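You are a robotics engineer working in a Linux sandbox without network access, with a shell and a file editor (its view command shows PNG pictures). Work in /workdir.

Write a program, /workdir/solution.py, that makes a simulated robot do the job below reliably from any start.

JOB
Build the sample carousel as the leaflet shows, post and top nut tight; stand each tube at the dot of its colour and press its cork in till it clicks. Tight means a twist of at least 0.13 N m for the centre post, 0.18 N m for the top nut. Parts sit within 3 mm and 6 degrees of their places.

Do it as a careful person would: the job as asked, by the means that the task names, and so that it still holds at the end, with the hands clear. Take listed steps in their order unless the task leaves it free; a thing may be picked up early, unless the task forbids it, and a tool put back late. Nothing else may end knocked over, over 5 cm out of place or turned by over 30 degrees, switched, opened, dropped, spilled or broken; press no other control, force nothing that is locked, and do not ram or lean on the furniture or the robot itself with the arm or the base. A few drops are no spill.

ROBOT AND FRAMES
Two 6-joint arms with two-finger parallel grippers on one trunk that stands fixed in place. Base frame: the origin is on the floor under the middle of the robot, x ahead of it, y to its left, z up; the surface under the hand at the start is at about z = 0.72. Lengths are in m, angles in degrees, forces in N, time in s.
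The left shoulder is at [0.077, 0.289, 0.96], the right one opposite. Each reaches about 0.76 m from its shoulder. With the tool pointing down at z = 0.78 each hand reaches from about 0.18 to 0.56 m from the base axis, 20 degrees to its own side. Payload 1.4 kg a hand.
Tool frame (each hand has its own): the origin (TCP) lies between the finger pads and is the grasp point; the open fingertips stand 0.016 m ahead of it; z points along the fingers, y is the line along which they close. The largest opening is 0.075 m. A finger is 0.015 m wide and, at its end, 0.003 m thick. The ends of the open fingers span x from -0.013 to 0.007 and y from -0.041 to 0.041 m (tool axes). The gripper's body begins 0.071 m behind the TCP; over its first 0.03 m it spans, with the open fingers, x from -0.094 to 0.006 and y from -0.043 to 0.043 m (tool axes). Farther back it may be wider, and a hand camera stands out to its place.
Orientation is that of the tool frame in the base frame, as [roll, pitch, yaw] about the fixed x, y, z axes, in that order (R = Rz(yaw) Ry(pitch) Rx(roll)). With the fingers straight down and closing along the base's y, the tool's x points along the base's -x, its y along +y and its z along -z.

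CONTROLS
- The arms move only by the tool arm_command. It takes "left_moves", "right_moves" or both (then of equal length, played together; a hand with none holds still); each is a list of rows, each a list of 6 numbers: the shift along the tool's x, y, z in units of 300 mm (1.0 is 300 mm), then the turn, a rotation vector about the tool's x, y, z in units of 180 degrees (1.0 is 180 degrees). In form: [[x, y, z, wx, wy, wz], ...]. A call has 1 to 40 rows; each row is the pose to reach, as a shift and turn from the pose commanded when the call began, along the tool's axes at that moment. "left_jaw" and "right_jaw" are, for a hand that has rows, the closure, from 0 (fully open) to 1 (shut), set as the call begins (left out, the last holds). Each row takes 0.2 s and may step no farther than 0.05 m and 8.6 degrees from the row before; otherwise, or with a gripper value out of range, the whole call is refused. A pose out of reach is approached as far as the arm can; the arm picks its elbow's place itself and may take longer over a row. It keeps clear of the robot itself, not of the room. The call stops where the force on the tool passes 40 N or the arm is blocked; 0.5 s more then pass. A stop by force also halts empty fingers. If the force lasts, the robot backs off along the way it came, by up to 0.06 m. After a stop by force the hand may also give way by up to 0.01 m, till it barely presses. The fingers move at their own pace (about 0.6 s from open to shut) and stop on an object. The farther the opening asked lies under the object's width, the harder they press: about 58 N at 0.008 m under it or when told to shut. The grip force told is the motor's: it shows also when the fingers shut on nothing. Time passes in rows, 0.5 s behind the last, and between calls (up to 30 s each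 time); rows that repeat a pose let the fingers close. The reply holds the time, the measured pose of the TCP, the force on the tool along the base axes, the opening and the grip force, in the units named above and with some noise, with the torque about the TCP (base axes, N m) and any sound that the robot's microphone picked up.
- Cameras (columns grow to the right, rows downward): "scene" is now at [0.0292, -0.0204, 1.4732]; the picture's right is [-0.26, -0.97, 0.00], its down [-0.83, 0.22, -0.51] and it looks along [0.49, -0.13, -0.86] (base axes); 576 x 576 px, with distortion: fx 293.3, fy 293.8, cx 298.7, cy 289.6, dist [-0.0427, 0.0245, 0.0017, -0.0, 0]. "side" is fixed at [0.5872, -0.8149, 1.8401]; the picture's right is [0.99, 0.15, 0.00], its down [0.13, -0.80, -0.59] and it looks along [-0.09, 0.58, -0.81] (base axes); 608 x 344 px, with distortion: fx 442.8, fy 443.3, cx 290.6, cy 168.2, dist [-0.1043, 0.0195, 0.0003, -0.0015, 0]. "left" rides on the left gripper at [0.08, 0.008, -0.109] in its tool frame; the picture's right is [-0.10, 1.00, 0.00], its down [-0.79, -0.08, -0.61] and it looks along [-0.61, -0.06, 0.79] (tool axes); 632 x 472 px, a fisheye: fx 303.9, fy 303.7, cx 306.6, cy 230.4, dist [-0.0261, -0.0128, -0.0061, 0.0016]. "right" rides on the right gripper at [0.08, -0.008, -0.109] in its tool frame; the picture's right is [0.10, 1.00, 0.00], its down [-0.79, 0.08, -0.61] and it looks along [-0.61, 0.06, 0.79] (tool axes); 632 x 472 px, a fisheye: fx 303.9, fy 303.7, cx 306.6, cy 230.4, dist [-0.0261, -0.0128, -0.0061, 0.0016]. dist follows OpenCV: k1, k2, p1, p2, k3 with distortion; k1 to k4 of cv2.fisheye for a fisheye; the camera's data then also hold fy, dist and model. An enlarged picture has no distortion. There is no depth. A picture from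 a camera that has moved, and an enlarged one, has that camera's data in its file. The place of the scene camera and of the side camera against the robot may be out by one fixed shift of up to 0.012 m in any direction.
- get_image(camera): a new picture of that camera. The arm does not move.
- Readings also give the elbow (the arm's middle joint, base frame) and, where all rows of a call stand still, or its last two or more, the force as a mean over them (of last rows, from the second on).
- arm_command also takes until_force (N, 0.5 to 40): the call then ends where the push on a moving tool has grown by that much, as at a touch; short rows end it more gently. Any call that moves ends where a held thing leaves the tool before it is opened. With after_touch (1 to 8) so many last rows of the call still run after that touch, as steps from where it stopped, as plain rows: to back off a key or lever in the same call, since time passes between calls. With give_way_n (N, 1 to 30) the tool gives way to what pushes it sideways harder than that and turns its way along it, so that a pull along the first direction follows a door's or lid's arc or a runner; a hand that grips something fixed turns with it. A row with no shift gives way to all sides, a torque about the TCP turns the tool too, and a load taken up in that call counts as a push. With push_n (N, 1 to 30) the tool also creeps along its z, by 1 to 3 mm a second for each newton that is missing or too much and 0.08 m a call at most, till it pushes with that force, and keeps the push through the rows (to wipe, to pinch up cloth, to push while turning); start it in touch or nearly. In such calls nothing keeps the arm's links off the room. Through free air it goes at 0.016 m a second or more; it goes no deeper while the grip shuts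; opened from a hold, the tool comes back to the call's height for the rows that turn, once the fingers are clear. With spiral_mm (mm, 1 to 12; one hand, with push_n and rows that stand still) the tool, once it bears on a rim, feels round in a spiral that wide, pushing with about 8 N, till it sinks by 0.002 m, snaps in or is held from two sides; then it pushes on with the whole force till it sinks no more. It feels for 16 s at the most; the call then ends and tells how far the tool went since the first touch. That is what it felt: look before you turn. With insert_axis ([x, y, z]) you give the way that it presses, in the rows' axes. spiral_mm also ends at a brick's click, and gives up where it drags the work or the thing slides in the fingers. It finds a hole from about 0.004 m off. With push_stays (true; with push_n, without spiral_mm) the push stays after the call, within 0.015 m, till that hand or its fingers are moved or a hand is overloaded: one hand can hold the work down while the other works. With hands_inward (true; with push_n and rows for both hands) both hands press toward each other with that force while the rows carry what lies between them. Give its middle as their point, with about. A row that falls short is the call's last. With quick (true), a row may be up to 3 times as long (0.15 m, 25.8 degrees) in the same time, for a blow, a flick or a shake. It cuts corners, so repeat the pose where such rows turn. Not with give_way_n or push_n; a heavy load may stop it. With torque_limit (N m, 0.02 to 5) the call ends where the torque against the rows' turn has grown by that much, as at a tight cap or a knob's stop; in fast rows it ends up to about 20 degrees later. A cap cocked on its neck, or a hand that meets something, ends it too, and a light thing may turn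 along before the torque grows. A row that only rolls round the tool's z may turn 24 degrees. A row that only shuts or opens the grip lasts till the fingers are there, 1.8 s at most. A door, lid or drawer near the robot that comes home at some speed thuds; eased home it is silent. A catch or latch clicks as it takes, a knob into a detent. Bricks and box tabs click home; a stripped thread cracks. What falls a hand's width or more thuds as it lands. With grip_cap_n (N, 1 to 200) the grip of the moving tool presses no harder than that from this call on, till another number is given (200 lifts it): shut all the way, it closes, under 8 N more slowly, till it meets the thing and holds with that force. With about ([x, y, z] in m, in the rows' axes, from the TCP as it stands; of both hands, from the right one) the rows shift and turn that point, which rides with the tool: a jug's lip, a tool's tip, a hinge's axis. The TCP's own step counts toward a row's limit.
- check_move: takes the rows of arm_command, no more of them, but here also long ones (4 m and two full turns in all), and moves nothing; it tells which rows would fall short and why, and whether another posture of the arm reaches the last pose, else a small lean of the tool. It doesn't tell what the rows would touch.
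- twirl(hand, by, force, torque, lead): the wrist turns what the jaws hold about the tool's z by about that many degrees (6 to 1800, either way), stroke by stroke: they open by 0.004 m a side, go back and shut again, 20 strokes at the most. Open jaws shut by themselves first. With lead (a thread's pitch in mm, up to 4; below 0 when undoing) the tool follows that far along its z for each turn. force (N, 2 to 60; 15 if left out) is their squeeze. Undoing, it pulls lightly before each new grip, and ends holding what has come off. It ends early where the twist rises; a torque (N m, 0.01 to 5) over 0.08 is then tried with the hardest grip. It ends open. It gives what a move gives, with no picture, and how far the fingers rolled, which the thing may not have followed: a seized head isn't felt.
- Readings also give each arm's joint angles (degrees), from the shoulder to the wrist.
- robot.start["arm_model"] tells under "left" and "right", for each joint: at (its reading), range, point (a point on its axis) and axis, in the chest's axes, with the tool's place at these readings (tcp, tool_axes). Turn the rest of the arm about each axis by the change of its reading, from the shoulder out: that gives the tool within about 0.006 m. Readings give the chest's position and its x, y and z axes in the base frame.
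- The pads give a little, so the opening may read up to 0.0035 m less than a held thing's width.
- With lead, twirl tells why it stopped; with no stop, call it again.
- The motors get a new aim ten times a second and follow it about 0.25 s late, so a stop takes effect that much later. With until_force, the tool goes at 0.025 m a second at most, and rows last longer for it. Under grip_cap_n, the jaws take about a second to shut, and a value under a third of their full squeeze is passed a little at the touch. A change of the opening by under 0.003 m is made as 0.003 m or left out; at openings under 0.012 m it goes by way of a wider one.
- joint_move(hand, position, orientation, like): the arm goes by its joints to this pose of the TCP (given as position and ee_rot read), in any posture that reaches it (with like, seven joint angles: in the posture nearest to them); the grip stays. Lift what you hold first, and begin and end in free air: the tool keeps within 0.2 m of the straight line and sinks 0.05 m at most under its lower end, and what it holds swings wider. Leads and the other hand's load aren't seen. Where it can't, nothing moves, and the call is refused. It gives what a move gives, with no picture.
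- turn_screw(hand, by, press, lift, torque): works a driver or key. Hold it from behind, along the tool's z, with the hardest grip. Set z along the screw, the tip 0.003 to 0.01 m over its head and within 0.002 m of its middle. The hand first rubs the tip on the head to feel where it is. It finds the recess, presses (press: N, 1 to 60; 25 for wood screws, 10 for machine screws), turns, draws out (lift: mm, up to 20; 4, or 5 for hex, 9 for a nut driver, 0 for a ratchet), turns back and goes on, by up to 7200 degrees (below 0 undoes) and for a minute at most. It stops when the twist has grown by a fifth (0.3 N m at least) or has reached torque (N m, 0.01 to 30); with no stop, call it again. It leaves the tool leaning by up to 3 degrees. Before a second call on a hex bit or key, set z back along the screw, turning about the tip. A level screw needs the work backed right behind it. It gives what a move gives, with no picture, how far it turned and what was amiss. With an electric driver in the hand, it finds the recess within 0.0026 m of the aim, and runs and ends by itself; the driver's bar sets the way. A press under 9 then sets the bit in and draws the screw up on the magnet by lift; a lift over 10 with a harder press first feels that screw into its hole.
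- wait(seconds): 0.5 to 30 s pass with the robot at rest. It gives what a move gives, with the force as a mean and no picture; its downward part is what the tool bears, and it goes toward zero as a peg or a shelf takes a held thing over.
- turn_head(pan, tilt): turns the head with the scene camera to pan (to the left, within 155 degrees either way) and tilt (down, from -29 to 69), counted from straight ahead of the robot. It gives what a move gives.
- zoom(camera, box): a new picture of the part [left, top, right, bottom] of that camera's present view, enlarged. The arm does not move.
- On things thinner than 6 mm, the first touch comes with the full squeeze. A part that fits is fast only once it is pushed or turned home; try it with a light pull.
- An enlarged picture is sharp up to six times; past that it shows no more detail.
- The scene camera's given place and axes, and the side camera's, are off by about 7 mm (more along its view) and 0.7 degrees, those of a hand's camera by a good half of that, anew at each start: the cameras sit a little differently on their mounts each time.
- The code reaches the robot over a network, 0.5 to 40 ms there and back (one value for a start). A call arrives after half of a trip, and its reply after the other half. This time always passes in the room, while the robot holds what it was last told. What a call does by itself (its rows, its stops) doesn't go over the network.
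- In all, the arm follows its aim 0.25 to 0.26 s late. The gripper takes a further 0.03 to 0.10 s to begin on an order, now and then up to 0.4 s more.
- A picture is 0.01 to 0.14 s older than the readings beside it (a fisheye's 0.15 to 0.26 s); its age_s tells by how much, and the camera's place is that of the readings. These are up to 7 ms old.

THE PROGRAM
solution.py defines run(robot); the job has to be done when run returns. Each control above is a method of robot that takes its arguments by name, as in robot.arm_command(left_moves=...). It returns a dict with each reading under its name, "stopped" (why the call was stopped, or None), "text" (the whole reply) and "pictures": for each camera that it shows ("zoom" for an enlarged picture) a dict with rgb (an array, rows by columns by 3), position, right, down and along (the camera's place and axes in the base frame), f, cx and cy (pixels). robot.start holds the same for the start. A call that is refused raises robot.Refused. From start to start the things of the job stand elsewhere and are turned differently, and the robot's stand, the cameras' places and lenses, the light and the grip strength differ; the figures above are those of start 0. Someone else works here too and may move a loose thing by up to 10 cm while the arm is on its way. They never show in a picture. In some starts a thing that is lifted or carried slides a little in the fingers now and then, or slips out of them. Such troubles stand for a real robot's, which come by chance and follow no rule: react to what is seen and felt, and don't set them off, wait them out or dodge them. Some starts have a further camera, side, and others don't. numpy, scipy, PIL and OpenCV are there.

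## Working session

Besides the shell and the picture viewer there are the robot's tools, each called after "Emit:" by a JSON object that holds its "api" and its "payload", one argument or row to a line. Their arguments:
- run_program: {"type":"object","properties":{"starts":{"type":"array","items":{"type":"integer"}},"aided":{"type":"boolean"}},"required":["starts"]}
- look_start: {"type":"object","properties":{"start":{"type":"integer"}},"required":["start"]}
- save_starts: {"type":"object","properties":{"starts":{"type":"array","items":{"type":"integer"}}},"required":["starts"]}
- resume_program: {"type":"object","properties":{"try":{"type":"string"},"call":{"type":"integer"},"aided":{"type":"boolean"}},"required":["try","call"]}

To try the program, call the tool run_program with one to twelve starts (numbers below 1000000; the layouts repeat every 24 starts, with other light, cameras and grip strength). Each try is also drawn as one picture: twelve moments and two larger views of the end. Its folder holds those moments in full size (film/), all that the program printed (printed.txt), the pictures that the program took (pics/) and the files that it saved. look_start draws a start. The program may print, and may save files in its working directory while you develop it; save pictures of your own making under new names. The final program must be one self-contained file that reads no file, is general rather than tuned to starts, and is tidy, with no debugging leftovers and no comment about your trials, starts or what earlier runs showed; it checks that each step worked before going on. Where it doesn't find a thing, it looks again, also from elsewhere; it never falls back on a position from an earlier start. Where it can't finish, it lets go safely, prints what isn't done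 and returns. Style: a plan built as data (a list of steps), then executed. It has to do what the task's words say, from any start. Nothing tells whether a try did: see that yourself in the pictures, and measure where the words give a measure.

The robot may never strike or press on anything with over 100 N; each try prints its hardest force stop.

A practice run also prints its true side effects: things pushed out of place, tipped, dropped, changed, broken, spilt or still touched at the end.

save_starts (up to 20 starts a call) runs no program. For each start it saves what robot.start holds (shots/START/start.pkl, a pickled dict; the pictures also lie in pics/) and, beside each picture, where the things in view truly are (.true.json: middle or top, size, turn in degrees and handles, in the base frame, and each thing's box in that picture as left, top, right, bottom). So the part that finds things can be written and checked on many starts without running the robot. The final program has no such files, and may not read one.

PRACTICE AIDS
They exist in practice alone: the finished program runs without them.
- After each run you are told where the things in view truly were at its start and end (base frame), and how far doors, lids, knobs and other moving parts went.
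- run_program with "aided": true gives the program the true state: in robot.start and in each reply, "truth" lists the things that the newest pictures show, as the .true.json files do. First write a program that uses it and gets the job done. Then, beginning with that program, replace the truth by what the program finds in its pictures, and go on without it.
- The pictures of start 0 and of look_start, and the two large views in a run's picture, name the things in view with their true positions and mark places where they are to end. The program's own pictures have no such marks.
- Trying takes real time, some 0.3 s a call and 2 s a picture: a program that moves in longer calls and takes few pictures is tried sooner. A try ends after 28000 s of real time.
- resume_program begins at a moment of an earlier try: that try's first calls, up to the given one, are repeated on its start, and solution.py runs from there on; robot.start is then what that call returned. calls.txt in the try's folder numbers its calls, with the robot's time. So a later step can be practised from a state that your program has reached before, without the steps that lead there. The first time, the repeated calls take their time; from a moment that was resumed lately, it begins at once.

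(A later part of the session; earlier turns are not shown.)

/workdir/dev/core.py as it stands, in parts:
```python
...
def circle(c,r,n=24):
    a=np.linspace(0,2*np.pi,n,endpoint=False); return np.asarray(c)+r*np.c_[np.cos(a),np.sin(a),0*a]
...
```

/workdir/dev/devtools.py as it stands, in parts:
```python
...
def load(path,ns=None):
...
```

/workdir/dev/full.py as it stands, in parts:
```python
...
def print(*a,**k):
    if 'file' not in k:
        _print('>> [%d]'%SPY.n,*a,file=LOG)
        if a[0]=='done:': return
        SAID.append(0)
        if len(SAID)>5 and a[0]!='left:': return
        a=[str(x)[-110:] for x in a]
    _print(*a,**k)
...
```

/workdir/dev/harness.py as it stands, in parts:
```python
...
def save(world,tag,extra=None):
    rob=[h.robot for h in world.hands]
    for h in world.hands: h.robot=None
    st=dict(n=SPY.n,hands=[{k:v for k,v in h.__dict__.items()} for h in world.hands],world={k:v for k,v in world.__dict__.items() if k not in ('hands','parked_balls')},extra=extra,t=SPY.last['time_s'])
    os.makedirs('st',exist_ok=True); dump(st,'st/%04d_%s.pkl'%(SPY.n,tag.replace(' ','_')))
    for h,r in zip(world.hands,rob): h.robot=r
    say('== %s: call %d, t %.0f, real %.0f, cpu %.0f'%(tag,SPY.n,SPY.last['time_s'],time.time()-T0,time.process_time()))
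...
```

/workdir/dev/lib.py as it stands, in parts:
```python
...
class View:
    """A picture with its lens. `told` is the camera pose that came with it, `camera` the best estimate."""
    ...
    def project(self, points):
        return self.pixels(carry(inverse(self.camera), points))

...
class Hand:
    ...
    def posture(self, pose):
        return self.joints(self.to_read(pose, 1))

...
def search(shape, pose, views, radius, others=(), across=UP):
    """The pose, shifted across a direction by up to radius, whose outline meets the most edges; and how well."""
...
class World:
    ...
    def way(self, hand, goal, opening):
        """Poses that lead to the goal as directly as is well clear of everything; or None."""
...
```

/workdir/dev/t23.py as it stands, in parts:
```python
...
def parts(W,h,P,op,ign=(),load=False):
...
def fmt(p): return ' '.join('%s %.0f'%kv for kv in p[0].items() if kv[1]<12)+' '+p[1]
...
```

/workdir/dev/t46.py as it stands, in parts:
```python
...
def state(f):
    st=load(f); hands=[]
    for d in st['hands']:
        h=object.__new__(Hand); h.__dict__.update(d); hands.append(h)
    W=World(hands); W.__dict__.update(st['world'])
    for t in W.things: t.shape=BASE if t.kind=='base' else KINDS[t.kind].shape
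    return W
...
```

```bash
cd /workdir; cat dev/t22.py; nproc; cat build.py
```

```text
"""planning only: do grips exist for all parts?"""
from devtools import *; from lib import *; import time
def truew(s):
    from t15 import kind
    class R: start=pickle.load(open(f'/workdir/shots/{s}/start.pkl','rb'))
    W=World([Hand(R,k) for k in ('left','right')]); T=true_things(s)
    for t in T:
        k=kind(t); sh=BASE if k=='base' else KINDS[k].shape
        Rm=about(UP,t['yaw']-90)
        if k=='post' and t['tilt']>45:
            Rm=about(UP,t['yaw']+FLIP)@about([0,1,0],90); P=frame(Rm,t['centre']-Rm[:,2]*.0385)
        else: P=frame(Rm,[*t['centre'][:2],t['foot_top_z'][0]])
        W.things.append(Thing(k,sh,P,k=='base'))
    b=W.get('base').place; yaw=-45 if abs(wrap(heading(W.get('disc').place-b)+90))>25 or W.get('orange tube').place[0]>.6 else 0
    rk=np.array([t.place for t in W.things if t.shape is TUBE and t.place[2]>.722])
    u=rk[:,:2]-rk[:,:2].mean(0); yaw=min((0,-45),key=lambda a:np.ptp(np.array([t.place for t in W.things])@toward(a)))
    cl=[p[:2]+.02*(i*toward(yaw)+j*toward(yaw+90))[:2] for p in rk for i in (-1,0,1) for j in(-1,0,1)]
    W.clutter=np.c_[cl,np.full(len(cl),.014),np.full(len(cl),.752)]; W.fence(yaw)
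    g=np.mgrid[0:1:.009,-.7:.8:.009].reshape(2,-1).T; D=ring(1.,0,36)[:,:2]
    W.bare=g[(g@D.T<np.max([D@t.place[:2] for t in W.things],axis=0)).all(1)]
    return W
FLIP=int(os.environ.get('FLIP',0))
def getw(s):
    if s>=100: return truew(s-100)
    W=load(f'w/{s}.pkl')
    for t in W.things: t.shape=BASE if t.kind=='base' else KINDS[t.kind].shape
    for h in W.hands: h.reply=dict(h.reply)
    return W
def at(h,pose):
    r=h.to_read(pose); h.reply[h.side+'_position']=r[:3,3]; h.reply[h.side+'_ee_rot']=Rotation.from_matrix(r[:3,:3]).as_euler('xyz',degrees=True)
def go(W,h,pose,op):
    o=W.other(h); at(o,parking(o)@o.distortion(parking(o)))
    w=W.way(h,pose,op)
    if not w and os.environ.get('WHY'):
        from t23 import parts,fmt
        print('NOWAY',h.side,'load' if h.load else '',h.pose[:3,3].round(3),fmt(parts(W,h,h.pose,op,(),True)),'->',pose[:3,3].round(3),fmt(parts(W,h,pose,op,(),True)))
    at(h,pose); return '' if w else 'NOWAY'
def sim(W,t,seat):
    out=''; lift=seat.catches[0]+.024
    for i in range(4):
        final=Station(W,t,seat.pose(W),WORKING_LEANS,lift)
        hold,st=next_move(W,t,final)
        if st is None:
            if os.environ.get('WHY'):
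                from t23 import why; print('at',t.place.round(3)); why(W,t,top=3); print('seat',seat.pose(W)[:3,3].round(3)); why(W,t,seat.pose(W),top=4)
            return out+'FAIL'
        h=hold.hand; g=GRIPS[t.shape]; P=g.pose(t.pose,hold.azimuth,hold.lean)
        out+=go(W,h,shifted(P,t.headroom*UP),g.opening); h.load,h.load_pose=t,inverse(P)@t.pose; at(h,shifted(P,.04*UP))
        then=st.hold(h,hold.lean); Q=carrying(h,st.pose,then.azimuth); out+=go(W,h,shifted(Q,(lift if st is final else .03)*UP),g.width); h.load=None
        t.pose=st.pose; at(h,shifted(Q,t.headroom*UP)); out+='%s%d:%d'%(h.side[0],hold.lean,hold.mark)+('' if st is final else '>' if t.upright else '~')
        if st is final: t.placed=True; return out
    return out+'LOOP'
if __name__=='__main__':
  for s in map(int,sys.argv[1:]):
    W=getw(s); t0=time.time(); out=[]
    for h in W.hands: at(h,parking(h))
    steps=PLAN[1:]
    while steps:
        st=next_step(W,steps,dict.fromkeys(steps,0)); steps.remove(st)
        if st.action is make_room:
            import lib
            def rl(W,t,hold,station): out.append('room %s%d:%d'%(hold.hand.side[0],hold.lean,hold.mark)); t.pose=station.pose
            lib.relay=rl; make_room(W); continue
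        k=st.action.keywords
        try:
            if st.action.func is set_in_place: out.append(k['kind'][:3]+' '+sim(W,W.get(k['kind']),SEATS[k['kind']]))
            elif st.action.func is tighten: h,arc=longest_stroke(W,W.get(k['kind'])); out.append('[%s%d %d]'%(h.side[0],round(math.degrees(math.acos(-arc[0][2,2]))),10*len(arc)-10))
            else:
                if not W.loose('cork'): W.things.append(Thing('cork',CORK,spare)); W.loose('cork')
                spare=min(W.loose('cork'),key=lambda t:length(t.place-W.get('base').place)).pose if len(W.loose('cork'))>2 else spare
                c=max([t for t in W.things if t.kind=='cork' and not t.placed],key=lambda t:length(t.place-W.get('base').place)); out.append(sim(W,c,CORK_SEATS[k['tube']]))
        except Trouble as e: out.append('TROUBLE %s'%e)
    print(s,' '.join(out),'behind %d'%heading(W.boards[0]),'%.0fs'%(time.time()-t0),flush=True)
2
"""python3 build.py [devfile] : concatenates src/*.py into lib (dev/lib.py) and solution.py (+ dev tail)"""
import glob,sys
src=''.join(open(f).read() for f in sorted(glob.glob('/workdir/src/*.py')))
open('/workdir/dev/lib.py','w').write(src)
if len(sys.argv)>1:
    if sys.argv[1]=='final': open('/workdir/solution.py','w').write(src)
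    else: open('/workdir/solution.py','w').write(src+''.join('\n\n'+open(f).read() for f in sys.argv[1:]))
```

```bash
cd /workdir; sed -n 620,628p runs/034_start129/calls.txt | cut -c1-400; ls runs/034_start129 runs/034_start129/st | head -80; grep -n -A25 "stand the orange tube at its dot':" runs/034_start129/dev.log | tail -5;  grep -n "pick orange" -A6 runs/034_start129/dev.log | tail -20; grep -n -B14 -A6 "no free way" runs/034_start129/dev.log
```

```text
620 1010.5 s arm_command
621 1012.0 s arm_command
622 1013.1 s wait
623 1013.1 s zoom
624 1019.7 s arm_command
625 1020.8 s wait
626 1022.1 s arm_command
627 1022.9 s arm_command
628 1026.5 s arm_command
runs/034_start129:
calls.txt
dev.log
film
film.png
ov
pics
printed.txt
sg
solution.py
st
sv

runs/034_start129/st:
0000_find_nd_the_parts.pkl
0083_make_und_the_base.pkl
0104_stand_base's_stud.pkl
0171_tightten_the_post.pkl
0257_slidento_the_post.pkl
0298_set_t_on_the_post.pkl
0323_tight_the_top_nut.pkl
0482_stande_at_its_dot.pkl
0513_stande_at_its_dot.pkl
0540_stande_at_its_dot.pkl
0569_stande_at_its_dot.pkl
0596_stande_at_its_dot.pkl
0623_stande_at_its_dot.pkl
0624_trouble.pkl
0658_stande_at_its_dot.pkl
0691_stande_at_its_dot.pkl
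0719_press_purple_tube.pkl
0746_press_orange_tube.pkl
0815_pressthe_red_tube.pkl
0874_presshe_blue_tube.pkl
0903_press_yellow_tube.pkl
0930_trouble.pkl
0981_press_yellow_tube.pkl
1014_presshe_pink_tube.pkl
1066_presse_green_tube.pkl
1101_end.pkl
629-  [661] fit TUBE_recog 0.61 at [267.7 582.7 719.7] moved [ 0.3  5.3 -0.3  0.4  0.2  0. ]
630- [661] pick orange tube at [268 583 720] axis [ 0.   -0.01  1.  ]: left lean 32 az 70 mark 13
631-  [663] moved left to [266 578 853] off 2.6 mm 0.4 deg F [-0.  0.  1.] w 36.1 cpu 0.0
632-  [664] fit TUBE_recog 0.65 at [267.8 580.4 719.2] moved [ 0.2 -2.3 -0.8  0.3  0.2  0. ]
633-  [665] push 0 miss [-1.1  0.5 -0.3] turn [-0.1  0.3 -0. ] Fz -0.4 Tz 0.00 w 36.1
605: [623] pick orange tube at [270 585 720] axis [ 0. -0.  1.]: left lean 24 az 85 mark 15
606-  [624 arm_command] !! {'stopped': 'stopped in row 24 (left hand): the force on the tool passed its limit at 40 N (the readings are from after the stop); the commanded pose is now the measured one', 'stopped in row 24 (left hand)': 'the force on the tool passed its limit at 40 N (the readings are from after the stop); the commanded pose is now the measured one'}
607-== trouble: call 624, t 1020, real 2373, cpu 101
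608->> [624] trouble with 'stand the orange tube at its dot': the left hand: stopped in row 24 (left hand): the force on the tool passed its limit at 40 N (the readings are from after the stop); the commanded pose is now the measured one
609- [624] withdraw left 0.0361
610-  [627] push 0 miss [0. 0. 0.] turn [0. 0. 0.] Fz -0.2 Tz 0.00 w 44.1
611-  [629] moved left to [204 263 980] off 2.1 mm 0.7 deg F [ 1.  0. -0.] w 44.1 cpu 0.0
--
630: [661] pick orange tube at [268 583 720] axis [ 0.   -0.01  1.  ]: left lean 32 az 70 mark 13
631-  [663] moved left to [266 578 853] off 2.6 mm 0.4 deg F [-0.  0.  1.] w 36.1 cpu 0.0
632-  [664] fit TUBE_recog 0.65 at [267.8 580.4 719.2] moved [ 0.2 -2.3 -0.8  0.3  0.2  0. ]
633-  [665] push 0 miss [-1.1  0.5 -0.3] turn [-0.1  0.3 -0. ] Fz -0.4 Tz 0.00 w 36.1
634-  [666] push 0 miss [ 0.5 -0.3  0. ] turn [-0.1  0.4 -0.1] Fz 0.3 Tz -0.01 w 36.1
635-  [667] closed w 23.8 g 40
636-  [668] push 0 miss [-2.8 -2.2 -5.6] turn [-0.4  0.3  0.1] Fz -1.1 Tz 0.05 w 23.8
887-  [919] fit STACK_match 0.73 at [358.3 152.3 721.7] moved [-3.3  0.7  3.4 -0.3 -0.4  0. ]
888-  [920] push 0 miss [ 2.4 -0.8  0.2] turn [ 0.   0.1 -0.6] Fz -0.1 Tz -0.04 w 28.7
889- [920] work_in catch 0.0120 az 293
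890-  [921] push 0 miss [ 0.2  0.6 -0.3] turn [ 0.2 -0.1 -0.1] Fz 2.8 Tz 0.04 w 28.7
891-  [922] push 2 miss [0.1 0.3 9.1] turn [ 0.4 -0.5 -0. ] Fz 4.1 Tz -0.06 w 28.7
892-  [923] push 0 miss [-0.5 -0.  -2.3] turn [-0.3  0.1 -0.1] Fz -0.4 Tz 0.02 w 28.7
893-  [924] push 0 miss [ 1.4  1.2 -0.1] turn [ 0.1 -0.2 -0.2] Fz 1.1 Tz -0.05 w 28.7
894-  [925] push 2 miss [0.4 2.1 9.8] turn [ 0.8 -0.7  0. ] Fz 5.2 Tz 0.03 w 28.7
895-  [926] push 0 miss [-0.4  0.3 -1.8] turn [-0.3 -0.  -0. ] Fz -2.6 Tz 0.01 w 28.7
896-  [927] push 0 miss [-1.7  1.8 -1.4] turn [-0.4 -0.1  0.1] Fz 0.0 Tz 0.02 w 28.7
897-  [928] push 2 miss [-0.9  0.7  5.8] turn [ 0.2 -0.4  0. ] Fz 1.8 Tz -0.04 w 28.7
898-  [929] push 0 miss [-2.5 -0.1 -5.5] turn [-0.5 -0.   0.1] Fz -0.5 Tz -0.01 w 28.7
899-  [930] push 0 miss [-1.4  1.1 -0.6] turn [ 0.  -0.3  0.1] Fz -1.1 Tz 0.01 w 28.7
900-== trouble: call 930, t 1507, real 3481, cpu 209
901:>> [930] trouble with 'press a cork into the yellow tube': no free way for the right hand
902- [930] withdraw left 0.0415
903- [930] withdraw right 0.0287
904- [931] set_aside 
905-  [932] push 0 miss [0.2 0.1 0.2] turn [ 0.  0. -0.] Fz -0.7 Tz -0.01 w 28.7
906- [932] put_down at [325 -87 720] axis [0. 0. 1.] az 40
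907-  [934] moved right to [326 -86 770] off 2.5 mm 0.5 deg F [-0. -1.  0.] w 28.7 cpu 0.2
```

```bash
cd /workdir; cat dev/t23.py | head -40; cat dev/t46.py; cat dev/harness.py | head -70
```

```text
from t22 import *
def parts(W,h,P,op,ign=(),load=False):
    j=h.posture(P); B=arm_balls(h.links(j,h.flaws),P,gripper_balls(op))
    if load and h.load: B=np.r_[B,h.load.balls(P@h.load_pose)]
    c,r=B[:,:3],B[:,3]
    leeway = np.interp(c[:, 2] - TABLE, [0.02, 0.08, 0.3, 0.34], [0.025, 0.06, 0.06, 0.09])
    lim = np.maximum(W.extent + leeway[:, None], np.max([W.directions @ hand.root[:2] for hand in W.hands], axis=0)+.08)-c[:,:2]@W.directions.T-r[:,None]
    i,d=np.unravel_index(lim.argmin(),lim.shape); o=W.parked_balls[W.other(h)]; ap=W.apart(B,ign)
    bo=np.hypot((W.boards[1]-c[:,:2]@W.boards[0]).clip(0),(c[:,2]-BOARDS_TOP).clip(0))-r if W.boards else np.ones(1)
    L=h.links(j); cr=carry(L[-1]@inverse(P),c)
    return dict(slack=h.slack(j)-1,floor=(c[:,2]-TABLE+GRAZE-r).min()*1e3,apart=ap.min()*1e3,fence=lim.min()*1e3,boards=bo.min()*1e3,own=W.own_room(h,np.c_[cr,r],L)*1e3,plate=(np.linalg.norm(cr - cr.clip(*SHOULDER_PLATE), axis=1) - 0.018 - r).min()*1e3,other=((np.linalg.norm(cr[:,None]-o[:,:3],axis=2)-B[:,3:]-o[:,3]).min()-.027)*1e3),'dir %d z %.2f ball %d/%d/%d j %s'%(heading(W.directions[d]),c[i,2],i,ap.argmin(),bo.argmin(),j.round())
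def fmt(p): return ' '.join('%s %.0f'%kv for kv in p[0].items() if kv[1]<12)+' '+p[1]
def why(W,t,pose=None,top=6):
    pose=t.pose if pose is None else pose; out=[]
    for h in W.hands:
      for lean in LEANS:
        best=None
        for az in heading(-pose[2])+np.arange(0,360,10):
            P=GRIPS[t.shape].pose(pose,az,lean)
            if P[2,2]>-.2 or h.slack(h.joints(P))<-25: continue
            p=min((parts(W,h,Q,GRIPS[t.shape].opening,[t]) for Q in (P,shifted(P,t.headroom*UP))),key=lambda p:min(p[0].values()))
            m=min(p[0].values())
            if best is None or m>best[0]: best=(m,h.side,lean,round(az),fmt(p))
        if best: out.append(best)
    for o in sorted(out,reverse=True)[:top]: print('  ',*o[1:])
if __name__=='__main__':
  for a in sys.argv[1:]:
    s,k=a.split(':'); W=getw(int(s)); t=W.get(k.replace('_',' ')); b=W.get('base')
    print(a,'base',b.place.round(3),k,t.place.round(3),t.pose[:3,2].round(2)); why(W,t)
from t23 import *
def state(f):
    st=load(f); hands=[]
    for d in st['hands']:
        h=object.__new__(Hand); h.__dict__.update(d); hands.append(h)
    W=World(hands); W.__dict__.update(st['world'])
    for t in W.things: t.shape=BASE if t.kind=='base' else KINDS[t.kind].shape
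    return W
if __name__=='__main__':
  for f in sys.argv[1:]:
    W=state(f); print(f[-30:],'base',W.get('base').place.round(3),W.boards)
    for h in W.hands:
        if gap(h.read,parking(h))[0]>.03:
            print(' ',h.side,'pose',h.pose[:3,3].round(3),'read',h.read[:3,3],'J',np.delete(h.reply[h.side+'_joint angles'],2),'F',h.reply[h.side+'_force'],h.reply[h.side+'_torque'],'goal',h.goal[:3,3].round(3),h.posture(h.goal).round(1))
            print('   now',fmt(parts(W,h,h.pose,h.opening,(),True)),'\n   goal',fmt(parts(W,h,h.goal,h.opening,(),True)))
            L=h.links(h.posture(h.pose),h.flaws); b=W.get('base').place; A=about(UP,-heading(W.boards[0]))
            print('   rel. base: elbow, wrist, side, motor',[(A@(p-b)+[0,0,.72]).round(3) for p in (L[2][:3,3],L[3][:3,3],L[4][:3,3],carry(L[4],.07*UP))])
import pickle, time, sys, traceback
sys.path.insert(0,'/workdir/dev')
from devtools import *
class Spy:
    def __init__(s,robot,n=0): s._r=robot; s.n=n; s.start=robot.start; s.Refused=robot.Refused; s.last=robot.start
    def __getattr__(s,k):
        f=getattr(s._r,k)
        def g(**kw):
            r=f(**kw); s.n+=1
            if 'time_s' in r and 'left_position' in r: s.last=r
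            x={a:b for a,b in r.items() if not a.startswith(('left_','right_','chest','head','time_s','text','pictures','left joints','right joints','stops so')) and b}
            if x: say('  [%d %s] !! %s'%(s.n,k,x))
            return r
        return g
def say(*a): print(*a,file=LOG)
SPY=None; VIEWS=[]
_look=Hand.look
def look(self,points=None):
    v=_look(self,points); v.call=SPY.n; return v
Hand.look=look
def overlay(v,shape,pose,others,name):
    im=v.rgb[...,::-1].copy()
    for u in seen_outline(shape,pose,v,others)[1]: cv2.circle(im,tuple((u*16).round().astype(int).tolist()),16,(0,255,0),-1,cv2.LINE_AA,4)
    os.makedirs('ov',exist_ok=True); cv2.imwrite(f'ov/{name}.jpg',im)
_sight=sight
def sight(shape,guesses,view,radius,doubt,others=()):
    p,share=_sight(shape,guesses,view,radius,doubt,others)
    if SPY and hasattr(view,'call'):
        nm=[k for k,v in globals().items() if isinstance(v,Shape) and v==shape and k.isupper()]; nm=(nm[0] if nm else 'STACK')+'_'+sys._getframe(1).f_code.co_name.replace('see_','')[:5]
        overlay(view,shape,p,others,'%04d_%s'%(view.call,nm)); d=twist_of(inverse(guesses[0])@p)*np.repeat([1e3,57.3],3)
        say('  [%d] fit %s %.2f at %s moved %s'%(view.call,nm,share,(p[:3,3]*1e3).round(1),d.round(1)))
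        os.makedirs('sg',exist_ok=True); dump(dict(shape=shape,guesses=guesses,view=view,radius=radius,doubt=doubt(guesses[0]),others=[copy.copy(o) for o in others],pose=p,share=share),'sg/%04d_%s.pkl'%(view.call,nm))
    return p,share
def save(world,tag,extra=None):
    rob=[h.robot for h in world.hands]
    for h in world.hands: h.robot=None
    st=dict(n=SPY.n,hands=[{k:v for k,v in h.__dict__.items()} for h in world.hands],world={k:v for k,v in world.__dict__.items() if k not in ('hands','parked_balls')},extra=extra,t=SPY.last['time_s'])
    os.makedirs('st',exist_ok=True); dump(st,'st/%04d_%s.pkl'%(SPY.n,tag.replace(' ','_')))
    for h,r in zip(world.hands,rob): h.robot=r
    say('== %s: call %d, t %.0f, real %.0f, cpu %.0f'%(tag,SPY.n,SPY.last['time_s'],time.time()-T0,time.process_time()))
def begin(robot):
    global SPY,T0
    T0=time.time()
    if robot.start.get('time_s',1)==0:
        SPY=Spy(robot); return World([Hand(SPY,s) for s in ('left','right')]),None
    st=load(open('/workdir/dev/resume.txt').read().strip(),globals()); SPY=Spy(robot,st['n'])
    hands=[]
    for d in st['hands']:
        h=object.__new__(Hand); h.__dict__.update(clicked=False,snags=[],goal=np.eye(4)); h.__dict__.update(d); h.robot=SPY; hands.append(h)
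    W=World(hands); W.__dict__.update(st['world'])
    if W.first_extent is None: W.first_extent=W.extent
    for t in W.things: t.shape=BASE if t.kind=='base' else KINDS[t.kind].shape
    for h in hands:
        if h.load: h.load.shape=KINDS[h.load.kind].shape
    return W,st['extra']
_add=Calibration.add
def add(self,hand,read,s):
    global CAL; CAL=self
    pred=twist_of(inverse(self.base)@self.effect(hand,read)[1]@s)*np.repeat([1e3,57.3],3)
    _add(self,hand,read,s); m=[length(twist_of(inverse(self.effect(h,r)[1]@x)@self.base)/self.NOISE) for h,r,x in self.sightings]; say('  cal',hand.side,hand.joints(read).round(),'pred',pred.round(1),'miss %.1f'%max(m))
Calibration.add=add
Hand.force=property(lambda self:np.array(self.reply.get(self.side + "_mean force", self.reply[self.side + "_force"])))
```

```bash
cd /workdir/dev; python3 t46.py ../runs/034_start129/st/0624_trouble.pkl ../runs/034_start129/st/0930_trouble.pkl; cat > t89.py <<'EOF'
from t46 import *
W=state(sys.argv[1]); W2=state(sys.argv[2]); i=int(sys.argv[3]); h=W.hands[i]; goal=W2.hands[i].goal
ps=W.way(h,goal,.036); prev=h.posture(h.pose)
for k,P in enumerate(ps):
    j=h.posture(P); print(k+1,P[:3,3].round(3),fmt(parts(W,h,P,.036)),'dj',np.abs(j-prev).max().round(1)); prev=j
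EOF
python3 t89.py ../runs/034_start129/st/0623*.pkl ../runs/034_start129/st/0624_trouble.pkl 0
```

```text
4_start129/st/0624_trouble.pkl base [0.355 0.153 0.719] (array([1., 0.]), np.float64(0.49630996412595063))
  left pose [0.27  0.577 0.888] read [0.2811 0.5903 0.8948] J [-50.2  11.  113.   33.4 103.1  30.5] F [0.2, 0.4, -1.1] [0.01, -0.03, -0.01] goal [0.27  0.581 0.853] [-50.2  14.7 117.1  25.4 103.7  30.4]
   now  dir 90 z 0.98 ball 86/32/23 j [-50.  11. 113.  33. 103.  31.] 
   goal fence 12 dir 90 z 0.94 ball 86/31/23 j [-50.  15. 117.  25. 104.  30.]
   rel. base: elbow, wrist, side, motor [array([-0.252,  0.2  ,  1.215]), array([-0.103,  0.381,  1.126]), array([-0.088,  0.4  ,  1.055]), array([-0.046,  0.451,  1.078])]
4_start129/st/0930_trouble.pkl base [0.358 0.152 0.722] (array([1., 0.]), np.float64(0.49630996412595063))
  right pose [0.321 0.117 0.87 ] read [0.3319 0.1268 0.8748] J [ 58.4  57.2  42.7  70.6  81.3 -49.9] F [-3.4, -5.2, -1.1] [0.06, -0.01, 0.01] goal [0.323 0.115 0.87 ] [ 58.2  57.5  42.2  71.1  81.1 -50.1]
   now slack 5 own -22 other -22 dir 0 z 0.94 ball 15/37/15 j [ 58.  57.  43.  70.  81. -50.] 
   goal slack 5 own -19 other -19 dir 0 z 0.94 ball 15/37/15 j [ 58.  57.  42.  71.  81. -50.]
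   rel. base: elbow, wrist, side, motor [array([-0.176, -0.24 ,  1.097]), array([-0.046, -0.029,  1.111]), array([-0.045, -0.023,  1.04 ]), array([-0.009,  0.036,  1.049])]
1 [0.396 0.127 0.871]  dir 0 z 0.97 ball 26/31/26 j [ 28.  18. 108.  29.  93.   3.] dj 3.5
2 [0.396 0.127 0.904]  dir 0 z 1.00 ball 26/32/26 j [ 28.  16. 104.  36.  93.   3.] dj 7.1
3 [0.396 0.127 0.937]  dir 0 z 1.03 ball 26/32/26 j [28. 14. 98. 43. 93.  3.] dj 7.2
4 [0.396 0.127 0.953]  dir 0 z 1.05 ball 26/32/86 j [28. 14. 95. 47. 93.  3.] dj 3.6
5 [0.403 0.143 0.953]  dir 0 z 1.04 ball 86/31/86 j [26. 13. 95. 46. 93.  4.] dj 2.6
6 [0.414 0.177 0.953]  dir 0 z 1.04 ball 86/31/78 j [20. 13. 96. 46. 94.  5.] dj 5.3
7 [0.422 0.211 0.953]  dir 0 z 1.04 ball 86/31/78 j [15. 13. 96. 46. 95.  7.] dj 5.3
8 [0.427 0.245 0.953]  dir 0 z 1.04 ball 85/31/77 j [10. 12. 97. 46. 95.  9.] dj 5.3
9 [0.429 0.28  0.953]  dir 0 z 1.04 ball 85/31/77 j [ 5. 12. 97. 46. 96. 11.] dj 5.3
10 [0.428 0.314 0.953]  dir 0 z 1.04 ball 85/32/77 j [-1. 11. 98. 46. 97. 13.] dj 5.2
11 [0.423 0.349 0.953]  dir 0 z 1.05 ball 23/32/77 j [-6. 11. 98. 46. 98. 15.] dj 5.2
12 [0.415 0.382 0.953]  dir 0 z 1.05 ball 23/32/77 j [-11.  11.  98.  46.  98.  16.] dj 5.2
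13 [0.404 0.414 0.953]  dir 0 z 1.05 ball 23/31/19 j [-16.  10.  99.  46.  99.  18.] dj 5.2
14 [0.39  0.445 0.953]  dir 0 z 1.05 ball 23/31/23 j [-21.  10.  99.  47. 100.  20.] dj 5.2
15 [0.374 0.474 0.953]  dir 45 z 1.04 ball 85/31/23 j [-27.  10. 100.  47. 101.  22.] dj 5.2
16 [0.354 0.502 0.953]  dir 45 z 1.04 ball 85/31/23 j [-32.   9. 100.  47. 101.  24.] dj 5.2
17 [0.333 0.527 0.953]  dir 45 z 1.05 ball 23/32/23 j [-37.   9. 100.  47. 102.  26.] dj 5.2
18 [0.309 0.551 0.953]  dir 45 z 1.05 ball 23/32/23 j [-42.   9. 101.  47. 103.  28.] dj 5.2
19 [0.283 0.571 0.953]  dir 90 z 1.04 ball 86/32/19 j [-48.   8. 101.  48. 103.  29.] dj 5.2
20 [0.27  0.581 0.953]  dir 90 z 1.04 ball 86/31/15 j [-50.   8. 101.  48. 104.  30.] dj 2.6
21 [0.27  0.581 0.937]  dir 90 z 1.02 ball 86/31/19 j [-50.   9. 104.  44. 104.  30.] dj 3.7
22 [0.27  0.581 0.903] fence 12 dir 90 z 0.99 ball 86/31/23 j [-50.  10. 110.  37. 104.  30.] dj 7.5
23 [0.27  0.581 0.87 ] fence 12 dir 90 z 0.96 ball 86/31/23 j [-50.  13. 115.  29. 104.  30.] dj 7.5
24 [0.27  0.581 0.853] fence 12 dir 90 z 0.94 ball 86/31/23 j [-50.  15. 117.  25. 104.  30.] dj 3.8
```

```bash
cd /workdir; ls runs/034_start129/pics | sed -n 1,400p | grep -v json | tr '\n' ' ' | cut -c1-1500; ls runs/034_start129/film; ls shots/9/pics
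```

```text
000_left.png 000_right.png 000_scene.png 000_side.png 001_left.png 007_zoom.png 011_zoom.png 015_zoom.png 018_zoom.png 022_zoom.png 026_zoom.png 030_zoom.png 033_left.png 034_zoom.png 038_left.png 041_left.png 045_left.png 048_left.png 049_zoom.png 055_zoom.png 059_zoom.png 063_zoom.png 066_zoom.png 070_zoom.png 074_zoom.png 078_zoom.png 081_right.png 082_zoom.png 086_right.png 087_zoom.png 090_right.png 091_zoom.png 095_right.png 098_right.png 099_zoom.png 1006_left.png 1009_left.png 1012_left.png 1015_left.png 1018_left.png 1023_right.png 1026_right.png 1029_right.png 1032_right.png 1035_right.png 1040_zoom.png 1044_zoom.png 1050_zoom.png 1054_zoom.png 1055_zoom.png 105_zoom.png 1067_zoom.png 1077_zoom.png 1080_zoom.png 1086_zoom.png 1090_zoom.png 1098_zoom.png 1107_zoom.png 1111_zoom.png 1112_zoom.png 1118_zoom.png 1130_zoom.png 1133_zoom.png 1139_zoom.png 113_zoom.png 1143_zoom.png 1144_zoom.png 1150_zoom.png 118_zoom.png 127_zoom.png 133_zoom.png 142_zoom.png 148_zoom.png 158_zoom.png 164_zoom.png 168_zoom.png 169_zoom.png 185_zoom.png 186_zoom.png 192_zoom.png 198_zoom.png 204_zoom.png 264_zoom.png 293_zoom.png 296_zoom.png 303_zoom.png 308_zoom.png 309_zoom.png 323_zoom.png 324_zoom.png 331_zoom.png 336_zoom.png 339_zoom.png 345_zoom.png 350_zoom.png 351_zoom.png 357_zoom.png 362_zoom.png 365_zoom.png 423_zoom.png 480_zoom.png 530_zoom.png 534_zoom.png 543_zoom.png 547_zoom.png 548_zoom.png 556_zoom.png 562_zoom.png 565_zoom.png 571_zoom.png 575_zoom.png 576_zoom.png 5
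00_0s.png
01_38s.png
02_92s.png
03_176s.png
04_276s.png
05_388s.png
06_593s.png
07_830s.png
08_1021s.png
09_1211s.png
10_1495s.png
11_1767s.png
000_left.json
000_left.png
000_left.true.json
000_right.json
000_right.png
000_right.true.json
000_scene.json
000_scene.png
000_scene.true.json
000_side.json
000_side.png
000_side.true.json
```

View /workdir/runs/034_start129/film/08_1021s.png

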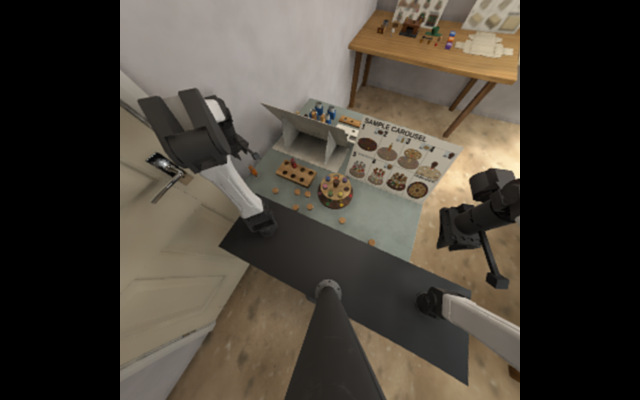

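View /workdir/runs/034_start129/pics/000_side.png

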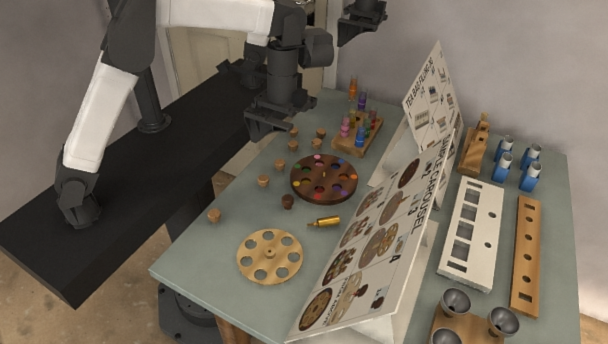

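```bash
cd /workdir; ls runs/034_start129/pics | grep -v json | grep -E "^(6[5-9]|70)" | tr '\n' ' '; python3 - <<'EOF'
from PIL import Image
a=Image.open('/workdir/runs/034_start129/film/08_1021s.png').crop((120,40,380,280)).resize((780,720),Image.LANCZOS)
b=Image.open('/workdir/runs/034_start129/pics/000_scene.png').crop((0,40,312,328)).resize((780,720),Image.LANCZOS)
m=Image.new('RGB',(1560,720)); m.paste(a,(0,0)); m.paste(b,(780,0)); m.save('/workdir/m.png')
EOF
```

```text
650_zoom.png 656_zoom.png 660_zoom.png 661_zoom.png 669_zoom.png 674_zoom.png 685_left.png 688_left.png 691_left.png 694_left.png 697_left.png 702_right.png 705_right.png 
```

View /workdir/m.png

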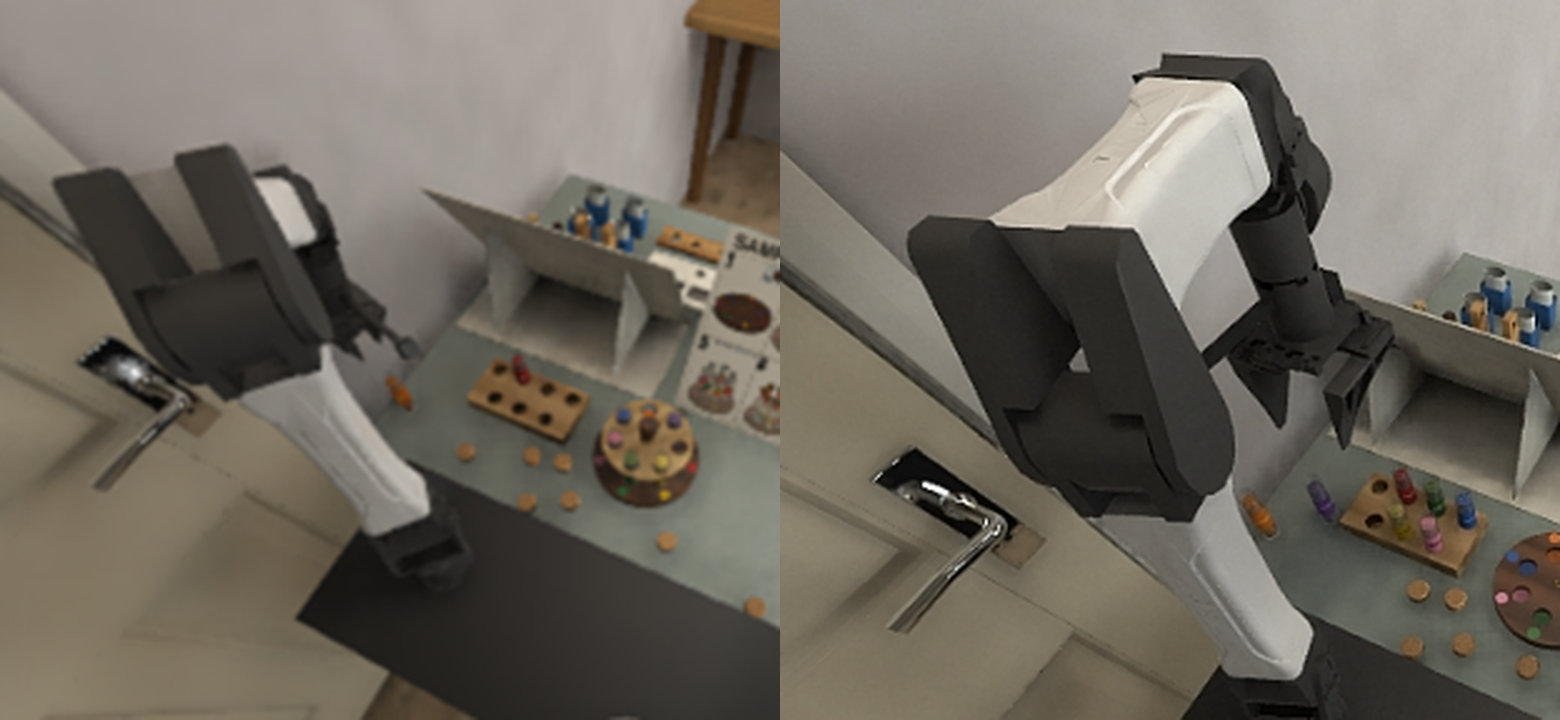

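```bash
cd /workdir; grep -H -B1 "passed its limit" runs/0{28,29,30,32,33,34}_*/dev.log | grep -v ">>" | grep -v "^--" | grep -v "== trouble" | cut -c1-170; echo; grep -H "pick .* at" runs/0{28,29,30,32,33,34}_*/dev.log | python3 -c "
import sys,re
for l in sys.stdin:
    m=re.search(r'at \[\s*(-?\d+)\s+(-?\d+)',l)
    if int(m[2])>520: print(l.strip()[5:140])
"
```

```text
runs/028_start75/dev.log-  [131] push 0 miss [16.8 11.2  8.1] turn [ 3.  -4.4 -0.1] Fz -0.4 Tz 0.03 w 33.0
runs/028_start75/dev.log:  [133 wait] !! {'stopped': 'stopped (right hand): the force on the tool passed its limit at 40 N (the readings are from after the stop); the com
runs/028_start75/dev.log-  [136] push 0 miss [  1.7   1.1 -19.7] turn [ 0.  -0.1  0. ] Fz -8.0 Tz 0.01 w 41.1
runs/028_start75/dev.log:  [137 arm_command] !! {'stopped': 'stopped in row 2 (right hand): the force on the tool passed its limit at 40 N (the readings are from after th
runs/028_start75/dev.log-  [140] push 0 miss [ -3.1  -0.3 -27. ] turn [-0.6  0.9  0.2] Fz -6.5 Tz 0.04 w 49.0
runs/028_start75/dev.log:  [141 arm_command] !! {'stopped': 'stopped in row 1 (right hand): the force on the tool passed its limit at 40 N (the readings are from after th
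runs/028_start75/dev.log-  [144] push 0 miss [  6.7   4.2 -25.8] turn [ 0.7 -1.1 -0.1] Fz -5.2 Tz 0.00 w 57.1
runs/028_start75/dev.log:  [145 arm_command] !! {'stopped': 'stopped in row 3 (right hand): the force on the tool passed its limit at 40 N (the readings are from after th
runs/028_start75/dev.log-  [148] push 0 miss [ 11.3   6.9 -15.4] turn [ 1.8 -2.7 -0. ] Fz -4.9 Tz -0.01 w 64.9
runs/028_start75/dev.log:  [149 arm_command] !! {'stopped': 'stopped in row 2 (right hand): the force on the tool passed its limit at 40 N (the readings are from after th
runs/028_start75/dev.log-  [152] push 0 miss [12.2  7.8 -8.1] turn [ 2.2 -3.2  0.1] Fz -3.9 Tz -0.03 w 73.1
runs/028_start75/dev.log:  [153 arm_command] !! {'stopped': 'stopped in row 2 (right hand): the force on the tool passed its limit at 40 N (the readings are from after th
runs/028_start83/dev.log-  [587] push 0 miss [-1.6  1.2  2.3] turn [-0.1  0.   0.1] Fz -0.3 Tz 0.01 w 24.1
runs/028_start83/dev.log:  [588 wait] !! {'stopped': 'stopped (left hand): the force on the tool passed its limit at 40 N (the readings are from after the stop); the comm
runs/028_start83/dev.log-  [637] moved right to [ 203 -265  980] off 1.8 mm 0.6 deg F [0. 1. 0.] w 75.1 cpu 0.0
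runs/028_start83/dev.log:  [643 arm_command] !! {'stopped': 'stopped in row 2 (left hand): the force on the tool passed its limit at 40 N (the readings are from after the
runs/028_start83/dev.log- [643] withdraw left 0.0359
runs/028_start83/dev.log:  [646 arm_command] !! {'stopped': 'stopped in row 2 (left hand): the force on the tool passed its limit at 40 N (the readings are from after the
runs/028_start83/dev.log- [646] withdraw left 0.0440
runs/028_start83/dev.log:  [649 arm_command] !! {'stopped': 'stopped in row 2 (left hand): the force on the tool passed its limit at 40 N (the readings are from after the
runs/028_start83/dev.log- [649] withdraw left 0.0522
runs/028_start83/dev.log:  [652 arm_command] !! {'stopped': 'stopped in row 2 (left hand): the force on the tool passed its limit at 40 N (the readings are from after the
runs/028_start83/dev.log- [652] withdraw left 0.0599
runs/028_start83/dev.log:  [655 arm_command] !! {'stopped': 'stopped in row 3 (left hand): the force on the tool passed its limit at 40 N (the readings are from after the
runs/028_start83/dev.log-  [658] push 0 miss [ -7.2   3.6 -14.6] turn [0.6 1.4 0.1] Fz -6.6 Tz -0.01 w 75.1
runs/028_start83/dev.log:  [659 arm_command] !! {'stopped': 'stopped in row 1 (left hand): the force on the tool passed its limit at 40 N (the readings are from after the
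runs/028_start83/dev.log-    raise Stopped(f"the {self.side} hand: {reply['stopped']}")
runs/028_start83/dev.log:<run_path>.Stopped: the left hand: stopped in row 1 (left hand): the force on the tool passed its limit at 40 N (the readings are from after the 
runs/028_start83/dev.log-    raise Stopped(f"the {self.side} hand: {reply['stopped']}")
runs/028_start83/dev.log:<run_path>.Stopped: the left hand: stopped in row 1 (left hand): the force on the tool passed its limit at 40 N (the readings are from after the 
runs/029_start89/dev.log- [1361] put_down at [ 280 -273  720] axis [0. 0. 1.] az 90
runs/029_start89/dev.log:  [1362 arm_command] !! {'stopped': 'stopped in row 28 (right hand): the force on the tool passed its limit at 40 N (the readings are from after 
runs/029_start89/dev.log- [1364] put_down at [ 280 -273  720] axis [0. 0. 1.] az -70
runs/029_start89/dev.log:  [1365 arm_command] !! {'stopped': 'stopped in row 33 (right hand): the force on the tool passed its limit at 42 N (the readings are from after 
runs/029_start89/dev.log-  [1371] push 0 miss [-0.8  1.   4.9] turn [ 0.5 -0.  -0. ] Fz 8.8 Tz 0.03 w 28.6
runs/029_start89/dev.log:  [1372 arm_command] !! {'stopped': 'stopped in row 6 (right hand): the force on the tool passed its limit at 44 N (the readings are from after t
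runs/029_start89/dev.log- [1374] put_down at [ 271 -309  720] axis [0. 0. 1.] az -80
runs/029_start89/dev.log:  [1377 arm_command] !! {'stopped': 'stopped in row 8 (right hand): the force on the tool passed its limit at 50 N (the readings are from after t
runs/033_start115/dev.log- [368] put_down at [ 346 -205  720] axis [0. 0. 1.] az 20
runs/033_start115/dev.log:  [371 arm_command] !! {'stopped': 'stopped in row 12 (right hand): the force on the tool passed its limit at 44 N (the readings are from after 
runs/033_start115/dev.log- [374] put_down at [ 292 -160  720] axis [0. 0. 1.] az 40
runs/033_start115/dev.log:  [377 arm_command] !! {'stopped': 'stopped in row 3 (right hand): the force on the tool passed its limit at 45 N (the readings are from after t
runs/033_start115/dev.log- [380] put_down at [ 346 -205  720] axis [0. 0. 1.] az -10
runs/033_start115/dev.log:  [383 arm_command] !! {'stopped': 'stopped in row 12 (right hand): the force on the tool passed its limit at 44 N (the readings are from after 
runs/033_start115/dev.log- [386] put_down at [ 373 -187  720] axis [0. 0. 1.] az 50
runs/033_start115/dev.log:  [389 arm_command] !! {'stopped': 'stopped in row 13 (right hand): the force on the tool passed its limit at 47 N (the readings are from after 
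runs/033_start115/dev.log- [392] put_down at [ 292 -160  720] axis [0. 0. 1.] az 70
runs/033_start115/dev.log:  [397 arm_command] !! {'stopped': 'stopped in row 3 (right hand): the force on the tool passed its limit at 45 N (the readings are from after t
runs/033_start115/dev.log- [400] put_down at [ 346 -151  720] axis [0. 0. 1.] az 10
runs/033_start115/dev.log:  [403 arm_command] !! {'stopped': 'stopped in row 2 (right hand): the force on the tool passed its limit at 45 N (the readings are from after t
runs/034_start129/dev.log- [623] pick orange tube at [270 585 720] axis [ 0. -0.  1.]: left lean 24 az 85 mark 15
runs/034_start129/dev.log:  [624 arm_command] !! {'stopped': 'stopped in row 24 (left hand): the force on the tool passed its limit at 40 N (the readings are from after t

030_start105/dev.log: [634] pick orange tube at [271 586 720] axis [0. 0. 1.]: left lean 24 az 91 mark 15
034_start129/dev.log: [623] pick orange tube at [270 585 720] axis [ 0. -0.  1.]: left lean 24 az 85 mark 15
034_start129/dev.log: [661] pick orange tube at [268 583 720] axis [ 0.   -0.01  1.  ]: left lean 32 az 70 mark 13
```

```bash
cd /workdir; python3 - <<'EOF'
import json,sys
sys.path.insert(0,'dev')
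from lib import *
from PIL import Image
out=[]
for cam,box in (('side',(270,0,430,150)),('scene',(20,120,270,355))):
    d=json.load(open(f'runs/034_start129/pics/000_{cam}.json')); 
    im=Image.open(f'runs/034_start129/pics/000_{cam}.png').convert('RGB'); d['rgb']=np.array(im)
    v=View(d,cam); k=760/(box[2]-box[0])
    a=np.array(im.crop(box).resize((760,int((box[3]-box[1])*k)),Image.LANCZOS))
    for y,col in ((0.64,(255,0,0)),(0.66,(0,200,0)),(0.68,(0,0,255))):
        for x in (0.1,0.15,0.2,0.25,0.3):
            for z in (0.72,0.8,0.9,1.0):
                u=(v.project(np.array([x,y,z]))-box[:2]+.5)*k
                cv2.circle(a,tuple(int(t) for t in u),2,col,-1)
                if y==.66 and z in(.72,1.0): cv2.putText(a,'%.2f'%x,tuple(int(t) for t in u),0,.35,(0,0,0))
    out.append(a[:710])
Image.fromarray(np.hstack(out)).save('m.png')
EOF
```

```text
(no output)
```

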